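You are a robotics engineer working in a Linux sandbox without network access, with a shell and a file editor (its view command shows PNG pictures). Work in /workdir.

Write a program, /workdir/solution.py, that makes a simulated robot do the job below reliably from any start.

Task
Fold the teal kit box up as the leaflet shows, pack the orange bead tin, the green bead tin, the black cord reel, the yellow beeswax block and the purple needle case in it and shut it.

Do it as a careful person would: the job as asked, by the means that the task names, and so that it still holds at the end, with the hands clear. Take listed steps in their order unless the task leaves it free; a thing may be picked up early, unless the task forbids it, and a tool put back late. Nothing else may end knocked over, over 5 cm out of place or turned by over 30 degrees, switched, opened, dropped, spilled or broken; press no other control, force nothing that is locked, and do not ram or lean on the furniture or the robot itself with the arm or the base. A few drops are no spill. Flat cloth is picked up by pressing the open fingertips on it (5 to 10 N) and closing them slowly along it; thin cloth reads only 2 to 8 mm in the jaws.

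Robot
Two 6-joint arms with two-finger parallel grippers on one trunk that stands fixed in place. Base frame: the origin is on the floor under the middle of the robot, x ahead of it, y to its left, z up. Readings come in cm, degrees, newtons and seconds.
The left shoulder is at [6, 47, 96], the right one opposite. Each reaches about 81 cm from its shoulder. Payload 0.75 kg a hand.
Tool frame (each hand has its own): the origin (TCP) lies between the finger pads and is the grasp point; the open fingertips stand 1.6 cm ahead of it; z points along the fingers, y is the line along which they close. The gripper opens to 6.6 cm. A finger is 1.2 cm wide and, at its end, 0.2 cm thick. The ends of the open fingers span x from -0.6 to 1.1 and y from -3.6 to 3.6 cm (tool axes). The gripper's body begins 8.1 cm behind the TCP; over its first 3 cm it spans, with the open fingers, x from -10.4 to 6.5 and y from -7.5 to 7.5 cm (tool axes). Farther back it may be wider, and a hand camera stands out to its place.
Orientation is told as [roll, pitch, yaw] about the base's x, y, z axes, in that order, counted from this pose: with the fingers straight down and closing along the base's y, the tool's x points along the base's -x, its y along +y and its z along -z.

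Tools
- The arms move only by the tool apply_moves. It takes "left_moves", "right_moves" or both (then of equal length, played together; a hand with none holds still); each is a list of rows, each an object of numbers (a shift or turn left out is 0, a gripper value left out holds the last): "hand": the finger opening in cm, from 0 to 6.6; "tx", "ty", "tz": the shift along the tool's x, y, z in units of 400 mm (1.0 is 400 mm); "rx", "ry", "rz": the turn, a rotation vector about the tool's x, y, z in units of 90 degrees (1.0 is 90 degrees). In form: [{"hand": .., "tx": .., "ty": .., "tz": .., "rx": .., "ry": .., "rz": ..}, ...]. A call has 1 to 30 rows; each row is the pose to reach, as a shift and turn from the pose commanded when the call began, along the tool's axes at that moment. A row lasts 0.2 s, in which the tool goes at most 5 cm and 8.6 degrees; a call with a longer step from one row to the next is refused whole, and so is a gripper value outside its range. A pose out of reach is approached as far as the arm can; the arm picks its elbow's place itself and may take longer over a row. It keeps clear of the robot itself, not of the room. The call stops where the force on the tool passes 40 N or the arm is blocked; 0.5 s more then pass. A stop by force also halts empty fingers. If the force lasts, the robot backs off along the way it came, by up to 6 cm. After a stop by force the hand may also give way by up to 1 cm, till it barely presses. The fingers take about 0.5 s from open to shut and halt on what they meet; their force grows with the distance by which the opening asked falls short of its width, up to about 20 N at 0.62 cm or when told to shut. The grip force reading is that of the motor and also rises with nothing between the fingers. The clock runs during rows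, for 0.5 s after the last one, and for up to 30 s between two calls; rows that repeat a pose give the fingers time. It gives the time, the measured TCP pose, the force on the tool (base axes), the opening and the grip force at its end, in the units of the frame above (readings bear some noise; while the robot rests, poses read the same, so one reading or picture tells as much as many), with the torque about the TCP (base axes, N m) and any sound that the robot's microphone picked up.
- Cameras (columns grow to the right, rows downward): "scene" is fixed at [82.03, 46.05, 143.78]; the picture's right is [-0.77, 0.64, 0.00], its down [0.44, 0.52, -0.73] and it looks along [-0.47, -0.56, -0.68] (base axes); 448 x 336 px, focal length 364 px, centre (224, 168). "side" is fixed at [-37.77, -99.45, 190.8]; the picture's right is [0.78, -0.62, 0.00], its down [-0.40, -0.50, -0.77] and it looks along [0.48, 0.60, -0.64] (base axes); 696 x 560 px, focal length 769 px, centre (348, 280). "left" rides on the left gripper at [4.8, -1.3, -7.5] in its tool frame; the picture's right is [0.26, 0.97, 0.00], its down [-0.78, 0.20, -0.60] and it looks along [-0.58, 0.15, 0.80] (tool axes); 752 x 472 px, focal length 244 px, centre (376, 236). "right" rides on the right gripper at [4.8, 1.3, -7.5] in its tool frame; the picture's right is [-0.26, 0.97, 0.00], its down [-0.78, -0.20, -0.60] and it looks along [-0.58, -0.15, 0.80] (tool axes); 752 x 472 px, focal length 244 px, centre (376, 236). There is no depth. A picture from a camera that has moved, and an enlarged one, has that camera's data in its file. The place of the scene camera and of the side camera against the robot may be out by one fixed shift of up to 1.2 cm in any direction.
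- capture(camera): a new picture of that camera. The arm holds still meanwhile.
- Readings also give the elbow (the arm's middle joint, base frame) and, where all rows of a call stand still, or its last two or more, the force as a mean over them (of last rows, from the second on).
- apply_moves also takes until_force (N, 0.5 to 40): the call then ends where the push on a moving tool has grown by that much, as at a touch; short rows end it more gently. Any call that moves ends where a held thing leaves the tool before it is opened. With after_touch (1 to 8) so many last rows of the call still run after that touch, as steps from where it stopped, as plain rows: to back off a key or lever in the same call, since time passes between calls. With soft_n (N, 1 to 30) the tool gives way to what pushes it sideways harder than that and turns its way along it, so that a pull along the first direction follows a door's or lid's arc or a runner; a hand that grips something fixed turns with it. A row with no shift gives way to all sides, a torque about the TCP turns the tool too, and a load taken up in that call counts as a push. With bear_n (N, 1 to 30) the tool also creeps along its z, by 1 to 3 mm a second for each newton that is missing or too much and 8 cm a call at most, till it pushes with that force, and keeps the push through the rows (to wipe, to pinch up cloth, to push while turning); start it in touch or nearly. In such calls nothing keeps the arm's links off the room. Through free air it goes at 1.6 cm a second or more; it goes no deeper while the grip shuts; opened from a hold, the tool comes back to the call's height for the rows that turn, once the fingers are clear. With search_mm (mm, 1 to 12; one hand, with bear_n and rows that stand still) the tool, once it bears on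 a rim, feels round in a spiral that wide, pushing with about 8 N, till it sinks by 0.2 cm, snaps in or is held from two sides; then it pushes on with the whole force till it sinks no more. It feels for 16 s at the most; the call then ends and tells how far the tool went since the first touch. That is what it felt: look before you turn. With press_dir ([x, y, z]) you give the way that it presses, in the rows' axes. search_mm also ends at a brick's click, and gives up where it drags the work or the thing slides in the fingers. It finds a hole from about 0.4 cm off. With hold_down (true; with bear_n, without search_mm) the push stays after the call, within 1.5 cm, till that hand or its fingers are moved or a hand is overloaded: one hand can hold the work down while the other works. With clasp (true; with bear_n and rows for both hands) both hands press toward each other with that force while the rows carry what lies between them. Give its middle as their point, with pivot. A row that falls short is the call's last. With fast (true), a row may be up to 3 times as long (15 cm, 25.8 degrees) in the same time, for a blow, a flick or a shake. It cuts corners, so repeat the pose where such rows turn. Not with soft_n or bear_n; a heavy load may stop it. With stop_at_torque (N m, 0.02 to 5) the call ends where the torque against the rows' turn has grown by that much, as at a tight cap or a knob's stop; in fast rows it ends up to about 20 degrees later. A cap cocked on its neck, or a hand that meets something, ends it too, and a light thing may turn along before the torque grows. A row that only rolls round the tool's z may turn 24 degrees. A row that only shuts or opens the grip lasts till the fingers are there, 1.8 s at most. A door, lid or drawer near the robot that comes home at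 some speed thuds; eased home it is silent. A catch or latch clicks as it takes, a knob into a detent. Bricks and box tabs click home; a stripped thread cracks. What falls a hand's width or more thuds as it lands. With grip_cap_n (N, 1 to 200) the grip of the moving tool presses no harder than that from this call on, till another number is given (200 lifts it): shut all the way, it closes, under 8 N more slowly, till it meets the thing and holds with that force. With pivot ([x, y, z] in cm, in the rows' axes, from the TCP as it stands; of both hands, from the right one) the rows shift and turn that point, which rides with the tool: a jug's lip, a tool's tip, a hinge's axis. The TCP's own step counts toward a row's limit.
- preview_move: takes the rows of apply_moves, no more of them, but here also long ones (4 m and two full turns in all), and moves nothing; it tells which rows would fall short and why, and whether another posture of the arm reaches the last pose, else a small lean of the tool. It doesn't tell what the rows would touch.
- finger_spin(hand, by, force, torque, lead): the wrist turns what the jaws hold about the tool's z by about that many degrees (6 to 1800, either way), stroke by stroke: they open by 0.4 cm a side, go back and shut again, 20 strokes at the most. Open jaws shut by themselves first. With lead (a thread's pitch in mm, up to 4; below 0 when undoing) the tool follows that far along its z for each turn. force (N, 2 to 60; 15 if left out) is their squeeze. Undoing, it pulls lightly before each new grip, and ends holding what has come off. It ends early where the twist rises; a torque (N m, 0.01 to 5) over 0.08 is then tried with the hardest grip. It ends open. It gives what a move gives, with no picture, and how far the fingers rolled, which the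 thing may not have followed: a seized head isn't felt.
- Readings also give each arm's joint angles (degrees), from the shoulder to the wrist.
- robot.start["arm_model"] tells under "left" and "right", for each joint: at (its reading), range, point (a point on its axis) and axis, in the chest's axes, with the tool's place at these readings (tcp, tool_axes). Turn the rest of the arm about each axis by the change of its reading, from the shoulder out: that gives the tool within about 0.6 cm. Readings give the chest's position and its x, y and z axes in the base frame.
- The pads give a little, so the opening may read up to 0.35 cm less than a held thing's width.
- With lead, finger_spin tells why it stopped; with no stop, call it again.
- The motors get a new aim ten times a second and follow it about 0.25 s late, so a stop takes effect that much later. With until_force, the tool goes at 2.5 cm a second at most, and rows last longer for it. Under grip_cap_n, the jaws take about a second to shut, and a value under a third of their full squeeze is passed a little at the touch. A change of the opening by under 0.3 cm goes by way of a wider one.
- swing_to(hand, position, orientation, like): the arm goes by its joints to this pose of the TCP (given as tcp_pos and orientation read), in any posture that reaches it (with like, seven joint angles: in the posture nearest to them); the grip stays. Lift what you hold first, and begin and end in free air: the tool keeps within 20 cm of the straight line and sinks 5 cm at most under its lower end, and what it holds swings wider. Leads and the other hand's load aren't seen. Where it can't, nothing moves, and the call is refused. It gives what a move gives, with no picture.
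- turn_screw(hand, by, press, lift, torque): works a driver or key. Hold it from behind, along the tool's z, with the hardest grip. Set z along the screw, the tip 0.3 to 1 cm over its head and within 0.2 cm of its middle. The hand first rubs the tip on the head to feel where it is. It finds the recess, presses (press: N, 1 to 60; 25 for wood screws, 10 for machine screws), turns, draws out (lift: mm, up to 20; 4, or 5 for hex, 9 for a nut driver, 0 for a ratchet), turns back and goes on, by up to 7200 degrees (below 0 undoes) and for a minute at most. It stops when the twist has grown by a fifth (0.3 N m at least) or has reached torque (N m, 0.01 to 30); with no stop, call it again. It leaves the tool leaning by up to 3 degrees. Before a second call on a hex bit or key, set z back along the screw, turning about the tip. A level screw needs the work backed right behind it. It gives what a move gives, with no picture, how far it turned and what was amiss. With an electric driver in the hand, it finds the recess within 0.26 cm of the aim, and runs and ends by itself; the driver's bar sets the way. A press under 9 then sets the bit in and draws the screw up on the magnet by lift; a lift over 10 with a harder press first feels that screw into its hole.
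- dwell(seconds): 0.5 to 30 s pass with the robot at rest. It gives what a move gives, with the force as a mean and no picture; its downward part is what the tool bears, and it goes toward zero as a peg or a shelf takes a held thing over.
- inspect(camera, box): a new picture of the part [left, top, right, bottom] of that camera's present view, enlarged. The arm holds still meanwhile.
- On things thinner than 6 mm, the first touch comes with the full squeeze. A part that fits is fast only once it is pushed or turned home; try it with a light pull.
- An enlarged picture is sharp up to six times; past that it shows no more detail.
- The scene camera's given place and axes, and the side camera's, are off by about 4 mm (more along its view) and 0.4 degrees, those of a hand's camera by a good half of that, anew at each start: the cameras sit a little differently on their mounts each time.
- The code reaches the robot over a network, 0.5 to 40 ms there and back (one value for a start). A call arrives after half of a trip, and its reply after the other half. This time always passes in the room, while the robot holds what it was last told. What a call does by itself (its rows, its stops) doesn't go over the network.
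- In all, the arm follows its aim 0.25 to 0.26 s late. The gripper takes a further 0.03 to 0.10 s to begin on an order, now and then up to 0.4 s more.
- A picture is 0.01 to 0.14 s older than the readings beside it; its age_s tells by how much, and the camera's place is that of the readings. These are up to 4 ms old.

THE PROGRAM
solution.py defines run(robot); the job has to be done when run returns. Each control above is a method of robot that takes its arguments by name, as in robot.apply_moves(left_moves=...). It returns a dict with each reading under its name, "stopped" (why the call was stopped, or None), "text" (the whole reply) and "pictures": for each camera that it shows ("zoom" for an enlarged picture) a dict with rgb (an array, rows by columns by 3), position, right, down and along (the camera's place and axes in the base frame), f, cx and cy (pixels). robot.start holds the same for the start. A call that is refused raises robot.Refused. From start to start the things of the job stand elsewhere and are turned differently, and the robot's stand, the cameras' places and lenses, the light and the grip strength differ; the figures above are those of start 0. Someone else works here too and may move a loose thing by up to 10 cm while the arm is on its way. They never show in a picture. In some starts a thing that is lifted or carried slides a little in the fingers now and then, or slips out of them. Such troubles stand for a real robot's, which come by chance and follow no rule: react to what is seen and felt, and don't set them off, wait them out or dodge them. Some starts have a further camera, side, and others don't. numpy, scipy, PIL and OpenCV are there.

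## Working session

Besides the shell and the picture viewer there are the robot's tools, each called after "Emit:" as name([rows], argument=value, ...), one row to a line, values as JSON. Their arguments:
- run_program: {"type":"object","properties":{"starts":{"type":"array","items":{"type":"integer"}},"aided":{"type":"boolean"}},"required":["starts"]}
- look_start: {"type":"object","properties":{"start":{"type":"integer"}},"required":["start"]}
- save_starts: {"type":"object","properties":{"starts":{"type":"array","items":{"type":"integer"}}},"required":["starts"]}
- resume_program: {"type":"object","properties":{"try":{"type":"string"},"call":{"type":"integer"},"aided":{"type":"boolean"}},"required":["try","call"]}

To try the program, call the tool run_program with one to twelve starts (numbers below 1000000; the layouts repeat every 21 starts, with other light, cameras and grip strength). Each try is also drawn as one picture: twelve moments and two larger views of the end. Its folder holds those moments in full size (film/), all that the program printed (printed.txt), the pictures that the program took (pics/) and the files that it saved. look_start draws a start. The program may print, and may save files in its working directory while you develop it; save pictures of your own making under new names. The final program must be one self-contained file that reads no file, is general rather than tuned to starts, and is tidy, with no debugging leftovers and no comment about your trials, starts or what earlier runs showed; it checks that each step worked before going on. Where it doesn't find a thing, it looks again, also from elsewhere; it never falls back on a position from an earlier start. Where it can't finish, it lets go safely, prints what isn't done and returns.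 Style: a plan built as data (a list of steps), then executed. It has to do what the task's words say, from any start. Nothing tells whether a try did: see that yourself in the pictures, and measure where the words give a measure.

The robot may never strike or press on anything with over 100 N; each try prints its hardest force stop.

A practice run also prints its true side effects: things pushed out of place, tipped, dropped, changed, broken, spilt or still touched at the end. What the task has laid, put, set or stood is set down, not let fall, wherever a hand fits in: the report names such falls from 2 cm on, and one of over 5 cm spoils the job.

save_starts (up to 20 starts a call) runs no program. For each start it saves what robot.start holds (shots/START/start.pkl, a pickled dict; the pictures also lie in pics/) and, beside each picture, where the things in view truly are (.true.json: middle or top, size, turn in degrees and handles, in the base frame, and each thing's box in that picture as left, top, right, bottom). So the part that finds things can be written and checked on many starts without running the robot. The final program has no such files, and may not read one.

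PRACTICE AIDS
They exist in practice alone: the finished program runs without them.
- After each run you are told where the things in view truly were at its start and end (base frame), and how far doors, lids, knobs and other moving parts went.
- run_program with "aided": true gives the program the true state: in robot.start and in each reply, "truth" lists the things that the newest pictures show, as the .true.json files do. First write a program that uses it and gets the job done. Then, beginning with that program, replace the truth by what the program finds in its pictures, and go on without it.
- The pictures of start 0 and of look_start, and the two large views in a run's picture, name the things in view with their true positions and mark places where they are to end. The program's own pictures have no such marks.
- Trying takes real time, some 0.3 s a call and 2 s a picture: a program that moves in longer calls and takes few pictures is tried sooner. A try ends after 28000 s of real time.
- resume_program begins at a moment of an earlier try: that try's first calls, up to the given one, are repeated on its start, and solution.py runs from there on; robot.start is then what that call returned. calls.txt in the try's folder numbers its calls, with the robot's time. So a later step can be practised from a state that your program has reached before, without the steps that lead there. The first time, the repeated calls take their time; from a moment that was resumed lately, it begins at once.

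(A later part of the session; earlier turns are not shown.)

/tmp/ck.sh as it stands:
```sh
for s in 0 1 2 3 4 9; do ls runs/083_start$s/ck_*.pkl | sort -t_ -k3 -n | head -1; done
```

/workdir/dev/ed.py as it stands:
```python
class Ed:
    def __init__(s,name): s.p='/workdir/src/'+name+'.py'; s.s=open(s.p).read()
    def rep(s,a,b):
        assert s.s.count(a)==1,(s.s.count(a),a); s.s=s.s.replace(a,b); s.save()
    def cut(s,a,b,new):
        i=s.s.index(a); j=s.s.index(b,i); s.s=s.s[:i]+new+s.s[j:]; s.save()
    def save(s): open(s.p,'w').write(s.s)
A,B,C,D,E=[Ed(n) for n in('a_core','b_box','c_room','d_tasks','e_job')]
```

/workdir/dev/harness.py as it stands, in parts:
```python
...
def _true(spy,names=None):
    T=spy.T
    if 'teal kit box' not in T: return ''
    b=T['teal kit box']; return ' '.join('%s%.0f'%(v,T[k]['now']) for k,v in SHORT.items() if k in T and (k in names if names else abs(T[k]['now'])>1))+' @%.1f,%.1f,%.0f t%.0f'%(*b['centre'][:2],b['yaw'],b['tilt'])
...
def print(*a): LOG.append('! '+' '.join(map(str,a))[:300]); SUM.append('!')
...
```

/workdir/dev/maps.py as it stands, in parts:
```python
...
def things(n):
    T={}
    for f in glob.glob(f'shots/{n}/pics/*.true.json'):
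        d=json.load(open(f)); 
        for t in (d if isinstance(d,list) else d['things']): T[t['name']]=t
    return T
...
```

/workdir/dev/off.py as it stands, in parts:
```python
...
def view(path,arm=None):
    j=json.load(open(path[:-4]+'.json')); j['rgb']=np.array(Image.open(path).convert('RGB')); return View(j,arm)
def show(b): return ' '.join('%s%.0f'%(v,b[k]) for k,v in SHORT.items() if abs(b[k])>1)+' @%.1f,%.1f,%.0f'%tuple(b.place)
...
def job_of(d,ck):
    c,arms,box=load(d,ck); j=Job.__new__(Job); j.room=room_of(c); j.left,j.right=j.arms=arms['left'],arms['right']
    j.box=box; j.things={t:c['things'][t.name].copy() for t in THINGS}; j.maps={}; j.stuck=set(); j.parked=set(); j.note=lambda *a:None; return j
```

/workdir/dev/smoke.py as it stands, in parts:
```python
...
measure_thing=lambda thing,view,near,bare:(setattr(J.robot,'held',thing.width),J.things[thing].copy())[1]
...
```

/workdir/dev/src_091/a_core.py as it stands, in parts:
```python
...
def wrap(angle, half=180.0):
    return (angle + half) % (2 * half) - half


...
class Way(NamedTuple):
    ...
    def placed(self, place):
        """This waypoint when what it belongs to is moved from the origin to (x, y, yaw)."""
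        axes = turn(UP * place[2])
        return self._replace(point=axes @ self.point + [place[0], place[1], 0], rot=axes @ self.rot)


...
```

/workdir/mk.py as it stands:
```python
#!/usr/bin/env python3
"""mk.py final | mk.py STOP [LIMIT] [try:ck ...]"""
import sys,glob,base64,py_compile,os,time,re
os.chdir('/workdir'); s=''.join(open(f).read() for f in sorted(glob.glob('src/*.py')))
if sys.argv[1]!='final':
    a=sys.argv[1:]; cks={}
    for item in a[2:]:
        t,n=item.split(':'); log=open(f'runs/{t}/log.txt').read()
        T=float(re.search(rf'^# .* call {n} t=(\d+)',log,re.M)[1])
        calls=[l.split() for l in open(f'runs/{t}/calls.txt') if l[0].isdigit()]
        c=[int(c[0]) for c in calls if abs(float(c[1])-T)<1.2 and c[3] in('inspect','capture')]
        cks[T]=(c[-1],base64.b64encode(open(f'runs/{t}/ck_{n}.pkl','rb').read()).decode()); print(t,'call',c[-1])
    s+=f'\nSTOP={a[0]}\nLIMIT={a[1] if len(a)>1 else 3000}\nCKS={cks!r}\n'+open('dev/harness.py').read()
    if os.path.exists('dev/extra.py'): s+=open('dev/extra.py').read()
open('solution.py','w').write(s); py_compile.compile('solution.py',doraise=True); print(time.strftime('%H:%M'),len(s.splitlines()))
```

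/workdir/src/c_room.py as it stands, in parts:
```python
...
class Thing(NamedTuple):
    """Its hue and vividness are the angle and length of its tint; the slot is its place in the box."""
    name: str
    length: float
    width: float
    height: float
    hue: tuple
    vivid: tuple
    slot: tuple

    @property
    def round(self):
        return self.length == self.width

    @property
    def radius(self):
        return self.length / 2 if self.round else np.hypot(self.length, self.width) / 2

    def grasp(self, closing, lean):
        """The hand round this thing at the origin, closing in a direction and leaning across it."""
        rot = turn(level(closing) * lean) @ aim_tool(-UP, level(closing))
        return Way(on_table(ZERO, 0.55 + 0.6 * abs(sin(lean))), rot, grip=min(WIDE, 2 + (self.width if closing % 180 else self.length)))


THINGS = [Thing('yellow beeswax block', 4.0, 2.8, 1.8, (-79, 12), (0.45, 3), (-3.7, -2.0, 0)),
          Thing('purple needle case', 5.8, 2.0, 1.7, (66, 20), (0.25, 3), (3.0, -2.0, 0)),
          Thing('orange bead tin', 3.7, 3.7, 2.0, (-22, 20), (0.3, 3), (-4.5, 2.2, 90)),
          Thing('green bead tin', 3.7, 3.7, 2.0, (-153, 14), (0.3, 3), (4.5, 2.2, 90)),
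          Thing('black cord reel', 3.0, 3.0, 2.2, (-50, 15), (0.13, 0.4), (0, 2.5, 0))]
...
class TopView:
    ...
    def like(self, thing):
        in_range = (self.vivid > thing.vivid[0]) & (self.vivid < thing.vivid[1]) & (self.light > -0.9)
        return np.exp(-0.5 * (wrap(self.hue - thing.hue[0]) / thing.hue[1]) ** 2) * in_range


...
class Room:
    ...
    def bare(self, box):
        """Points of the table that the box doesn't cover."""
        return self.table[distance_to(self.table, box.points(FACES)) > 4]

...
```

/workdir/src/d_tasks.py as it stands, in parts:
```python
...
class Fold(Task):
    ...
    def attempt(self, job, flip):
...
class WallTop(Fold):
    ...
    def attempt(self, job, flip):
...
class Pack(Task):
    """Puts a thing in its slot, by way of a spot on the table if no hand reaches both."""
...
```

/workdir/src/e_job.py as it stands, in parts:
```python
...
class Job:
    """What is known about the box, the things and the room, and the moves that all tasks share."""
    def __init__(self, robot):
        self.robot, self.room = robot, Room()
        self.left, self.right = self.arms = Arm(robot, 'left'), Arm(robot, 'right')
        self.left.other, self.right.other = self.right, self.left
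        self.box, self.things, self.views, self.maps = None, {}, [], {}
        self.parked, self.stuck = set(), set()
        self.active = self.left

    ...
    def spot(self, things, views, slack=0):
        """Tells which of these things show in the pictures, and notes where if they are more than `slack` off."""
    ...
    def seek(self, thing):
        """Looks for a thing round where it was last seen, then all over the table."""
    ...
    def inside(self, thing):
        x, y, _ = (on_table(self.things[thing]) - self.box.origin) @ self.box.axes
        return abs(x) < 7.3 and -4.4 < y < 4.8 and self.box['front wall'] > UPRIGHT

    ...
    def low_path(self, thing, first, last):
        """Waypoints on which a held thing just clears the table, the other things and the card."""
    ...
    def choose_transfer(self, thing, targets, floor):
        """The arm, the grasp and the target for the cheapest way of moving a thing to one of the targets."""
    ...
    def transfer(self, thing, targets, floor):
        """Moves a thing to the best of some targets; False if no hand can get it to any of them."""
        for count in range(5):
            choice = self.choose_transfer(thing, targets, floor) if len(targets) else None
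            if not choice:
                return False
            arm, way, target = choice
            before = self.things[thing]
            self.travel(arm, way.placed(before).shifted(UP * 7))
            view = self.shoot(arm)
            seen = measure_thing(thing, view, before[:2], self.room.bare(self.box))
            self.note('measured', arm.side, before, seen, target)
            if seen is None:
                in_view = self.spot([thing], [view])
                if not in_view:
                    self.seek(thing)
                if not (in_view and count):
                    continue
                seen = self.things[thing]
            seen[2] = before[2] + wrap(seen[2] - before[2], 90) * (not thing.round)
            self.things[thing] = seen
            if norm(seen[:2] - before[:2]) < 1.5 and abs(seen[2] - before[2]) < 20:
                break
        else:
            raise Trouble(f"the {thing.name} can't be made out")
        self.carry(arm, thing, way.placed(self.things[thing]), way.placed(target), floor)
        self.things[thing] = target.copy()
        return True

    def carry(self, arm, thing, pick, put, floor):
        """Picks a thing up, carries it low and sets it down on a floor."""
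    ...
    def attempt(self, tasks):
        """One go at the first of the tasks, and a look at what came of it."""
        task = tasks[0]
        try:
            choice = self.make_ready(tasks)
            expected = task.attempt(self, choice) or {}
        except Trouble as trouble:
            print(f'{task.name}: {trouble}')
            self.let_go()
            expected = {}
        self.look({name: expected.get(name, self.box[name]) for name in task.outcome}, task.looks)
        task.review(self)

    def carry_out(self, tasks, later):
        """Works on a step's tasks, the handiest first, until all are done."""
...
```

```bash
cd /workdir && cat > /tmp/e2.py <<'EOF'
from ed import *
C.rep("    slot: tuple\n","    slot: tuple\n    white_below: bool = False\n")
C.rep("(-4.5, 2.2, 90))","(-4.5, 2.2, 90), True)"); C.rep("(4.5, 2.2, 90))","(4.5, 2.2, 90), True)")
C.rep('''        in_range = (self.vivid > thing.vivid[0]) & (self.vivid < thing.vivid[1]) & (self.light > -0.9)
        return np.exp(-0.5 * (wrap(self.hue - thing.hue[0]) / thing.hue[1]) ** 2) * in_range
''','''        """How much each point looks like the thing, which may have fallen upside down."""
        in_range = (self.vivid > thing.vivid[0]) & (self.vivid < thing.vivid[1]) & (self.light > -0.9)
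        white = (abs(self.hue - 108) < 15) & (self.vivid > 0.1) & (self.light > 0.12) & thing.white_below
        return np.exp(-0.5 * (wrap(self.hue - thing.hue[0]) / thing.hue[1]) ** 2) * in_range + 0.5 * white
''')
E.rep("self.parked, self.stuck = set(), set()","self.parked, self.stuck, self.astray = set(), set(), set()")
E.rep('''        self.carry(arm, thing, way.placed(self.things[thing]), way.placed(target), floor)
        self.things[thing] = target.copy()
''','''        self.astray.add(thing)
        self.carry(arm, thing, way.placed(self.things[thing]), way.placed(target), floor)
        self.astray.remove(thing)
        self.things[thing] = target.copy()
''')
E.rep("task.looks)\n        task.review","task.looks)\n        while self.astray:\n            self.seek(self.astray.pop())\n        task.review")
EOF
PYTHONPATH=dev python3 /tmp/e2.py && cat > dev/extra.py <<'EOF'
_n2=Job.note
def _note2(s,*v):
    if v[0] in('over','pressed') or v[0]=='lead' and v[1] in(126,168):
        r=s.robot.capture(camera='right'); cv2.imwrite('r%d.png'%s.robot.n,r['pictures']['right']['rgb'][::,::,::-1])
    if v[0]=='swept':
        v=(*v,_true(s.robot,['left side','right side']).split('@')[0])
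    _n2(s,*v)
Job.note=_note2
EOF
cat > /tmp/p3.py <<'EOF'
exec(open('/workdir/dev/off.py').read())
d='runs/091_start4'; j=job_of(d,328); arms=dict(left=j.left)
vs=[view(f'{d}/pics/{n}_left.png',j.left) for n in (333,335,337,339)]
for sel in (vs[:1],vs[1:]):
    print([t.name[:4] for t in j.spot(THINGS,sel)],{t.name[:4]:np.round(p,1).tolist() for t,p in j.things.items()})
print(measure_thing(THINGS[3],vs[0],j.things[THINGS[3]][:2],j.room.bare(j.box)))
for d,ck,ti in (('runs/091_start5',547,0),('runs/091_start2',763,1),('runs/091_start14',588,4),('runs/091_start0',538,0)):
    j=job_of(d,ck); thing=THINGS[ti]
    def transfer(thing,targets,floor):
        t=time.time(); ch=j.choose_transfer(thing,targets,floor)
        if not ch: print('  none',round(time.time()-t,1)); return False
        arm,way,target=ch; path=j.low_path(thing,way.placed(j.things[thing]),way.placed(target))
        print('  ',arm.side,np.round(j.things[thing],1),'->',np.round(target,1),'lean',round(np.degrees(np.arccos(-way.rot[2,2]))),np.round([w.point[2]-way.point[2] for w in path],1),round(time.time()-t,1)); j.things[thing]=target.copy(); return True
    j.transfer=transfer; print(d,show(j.box))
    for t in THINGS[ti:]:
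        for k in range(4):
            if not j.inside(t): Pack(t).attempt(j,1)
EOF
python3 /tmp/p3.py; python3 dev/smoke.py $(bash /tmp/ck.sh | head -1) 2>&1 | tail -30 | cut -c1-200
```

```text
['purp', 'oran', 'gree', 'blac'] {'yell': [39.5, 3.2, 1.8], 'purp': [52.4, 1.6, -14.7], 'oran': [29.6, 1.8, -57.9], 'gree': [27.9, 14.4, 75.7], 'blac': [32.6, -9.4, -15.7]}
['yell', 'purp', 'oran', 'gree', 'blac'] {'yell': [39.4, 3.6, 12.9], 'purp': [53.0, 0.9, -59.8], 'oran': [30.3, 1.8, 24.7], 'gree': [28.1, 14.8, 11.9], 'blac': [48.9, -3.7, -71.2]}
None
runs/091_start5 FW90 WT83 IW96 BW35 LID3 FL52 LS90 LF90 LB84 LW99 RS90 RF90 RB85 RW98 @35.6,7.3,-40
  none 0.0
   right [ 43.3 -10.   42.6] -> [ 36.5  -9.6 315. ] lean 0 [1.3 1.3 1.3 1.3 1.3 1.3 1.3 1.3 1.3 1.5 1.6 1.7 1.8 1.8 1.7 1.7] 0.1
   left [ 36.5  -9.6 315. ] -> [ 31.5   8.2 -40. ] lean 24 [1.7 3.5 5.1 5.4 5.4 5.4 5.4 5.4 5.4 5.4 5.3] 0.0
  none 0.0
   right [51.  -6.  -8.8] -> [ 36.5  -9.6 315. ] lean 24 [1.3 1.3 1.3 1.3 1.8 2.7 3.2 3.1 2.4] 0.1
   left [ 36.5  -9.6 315. ] -> [ 36.6   3.9 -40. ] lean 24 [2.4 4.7 5.4 5.4 5.4 5.4 5.4 5.4] 0.0
   right [ 36.9 -17.1 -58.2] -> [  33.6   11.9 -100. ] lean 24 [1.3 1.3 1.3 1.3 1.3 3.2 4.9 5.4 5.4 5.4 5.4 5.4 4.3 3.2 3.2 4. ] 0.2
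   right [ 51.5 -17.1 -60. ] -> [ 40.5   6.1 -70. ] lean 24 [1.3 1.3 1.3 1.3 1.3 1.3 1.3 1.3 3.3 5.2 5.2 5.2 5.2 4. ] 0.1
   left [ 31.5  -4.6 -45. ] -> [ 37.2   9.2 -85. ] lean 12 [2.2 4.3 5.4 5.4 5.4 5.1 3.2 3.2 3.2] 0.2
runs/091_start2 FW90 WT83 IW96 BW29 LID17 FL45 LS90 LF90 LB82 LW99 RS90 RF90 RB88 RW103 @37.9,13.3,-9
  none 0.0
   right [44.  -5.2 32.3] -> [39.  -2.9  0. ] lean 0 [1.3 1.3 1.3 1.3 1.3 1.3 1.3] 0.1
   left [39.  -2.9  0. ] -> [40.5 10.9 -9.3] lean 12 [1.3 1.5 3.9 5.4 5.4 5.4 5.4 5.4] 0.0
   left [31.5  2.1 30. ] -> [33.8 16.2 80.7] lean 12 [2.2 4.1 5.3 5.4 5.4 5.4 5.2 4.  4.  4. ] 0.5
  none 0.1
   right [ 54.6  -5.4 -62.6] -> [ 34.   -0.4 -60. ] lean 24 [1.3 1.3 1.3 1.3 1.3 1.3 1.3 1.3 1.3 1.3 1.3 1.3] 0.1
   left [ 34.   -0.4 -60. ] -> [ 42.6  14.8 -54.3] lean 12 [1.3 1.9 4.1 5.4 5.4 5.4 5.4 3.9 3.2 4. ] 0.3
   left [51.5  9.6  0. ] -> [38.3 15.8  5.7] lean 12 [2.2 4.3 5.2 5.2 5.2 4.6 3.3 3.3 3.3] 0.1
runs/091_start14 FW90 WT83 IW96 BW36 FL54 LS90 LF90 LB86 LW99 RS90 RF90 RB84 RW96 @33.5,2.8,-31
   left [28.1 -5.5 77.3] -> [34.8  5.  -0.7] lean 0 [4.4 5.3 5.4 5.4 5.4 5.4 5.4 5.4 4.5 3.3 3.2 3.2 3.2 3.2] 0.2
runs/091_start0 FW90 WT83 IW96 BW32 LID21 FL43 LS90 LF90 LB84 LW98 RS90 RF90 RB87 RW96 @34.5,19.6,-1
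  none 0.0
   right [ 51.4 -20.5  27.3] -> [31.5  2.5 45. ] lean 0 [1.3 1.8 2.  1.5 1.3 1.3 1.3 1.3 1.3 1.3 1.3 1.3 1.3 1.3 1.3 1.3 1.3] 0.1
   left [31.5  2.5 45. ] -> [30.8 17.6 -0.7] lean 0 [1.3 1.3 1.4 3.7 5.3 5.4 5.4 5.4 5.3] 0.1
  none 0.0
   right [ 59.7 -13.2  29. ] -> [34.  5. 45.] lean 24 [3.2 3.2 3.2 3.2 3.2 1.7 1.3 1.3 1.3 1.3 1.3 1.3 1.3 1.3 1.3 1.3 1.3] 0.0
   left [34.  5. 45.] -> [37.5 17.6 -0.7] lean 0 [1.3 2.6 4.5 5.4 5.4 5.4 5.4 5.4 5.4] 0.1
  none 0.1
   right [ 44.2 -22.2  10. ] -> [31.5  2.5 15. ] lean 0 [1.3 1.3 1.3 1.3 1.3 1.3 1.3 1.3 1.3 1.3 1.3 1.3 1.3 1.3 1.3] 0.2
   left [31.5  2.5 15. ] -> [  30.    21.9 -285.7] lean 12 [1.3 1.3 1.3 3.1 5.3 5.4 5.4 5.4 4.2 3.8 4. ] 0.5
  none 0.1
   right [ 33.8 -22.5 -26.1] -> [ 31.5   2.5 -30. ] lean 0 [1.3 1.3 1.3 1.3 1.3 1.3 1.3 1.3 1.3 1.3 1.3 1.3 1.3 1.3] 0.2
   left [ 31.5   2.5 -30. ] -> [ 39.   21.7 -30.7] lean 12 [1.3 1.3 1.3 2.5 4.6 5.4 5.4 5.4 5.4 3.7 3.2 4. ] 0.3
  none 0.1
   right [ 54.1 -14.1 -36.2] -> [ 34.   5. -30.] lean 12 [1.3 1.3 1.3 1.3 1.3 1.3 1.3 1.3 1.3 1.3 1.3 1.3 1.3 1.3 1.3] 0.2
   left [ 34.   5. -30.] -> [ 34.5  22.1 -30.7] lean 0 [1.3 1.3 3.4 5.3 5.4 5.4 5.4 3.3 3.2 3.2] 0.2
runs/083_start0/ck_42.pkl [39.  0. 15.] route [42. 14. 50.] 3.1 18.0 1|left side|left side|left side|left side|right side|right side|right side|right side|left front ear|right front ear|left back ear|
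```

```bash
cd /workdir && for ck in $(ls runs/091_start12/ck_*.pkl | sort -t_ -k3 -n | awk 'NR==22||NR==30'); do python3 dev/smoke.py $ck 2>&1 | tail -8 | cut -c1-900; done; ./mk.py 13 2600
```

```text
runs/091_start12/ck_475.pkl [  35.   13. -181.] left back ear|route [52. 14. 30.] 2.5 24.1 1|left wing|left wing|left wing|left wing|right wing|right wing|right wing|right wing|flap|flap|route [36. 16.  0.] 1.8 10.3 1|aside purple needle case 80|aside orange bead tin 80|aside black cord reel 96|route [36. 16.  0.] 1.8 10.3 1|back wall|yellow beeswax block|purple needle case|orange bead tin|green bead tin|black cord reel|lid {'back wall': (-2.8, 'left')} {'back wall': 2.9, 'lid': 0.5} calls 374 t 708 cpu 10 

runs/091_start12/ck_611.pkl [51. 15. 31.] route [36. 16.  0.] 1.8 9.8 1|aside purple needle case 104|aside orange bead tin 120|aside black cord reel 104|route [36. 16.  0.] 1.8 9.8 1|back wall|yellow beeswax block|purple needle case|orange bead tin|green bead tin|black cord reel|lid {'back wall': (-2.8, 'left')} {'back wall': 2.9, 'lid': 0.5} calls 216 t 347 cpu 7 

07:18 2265
```

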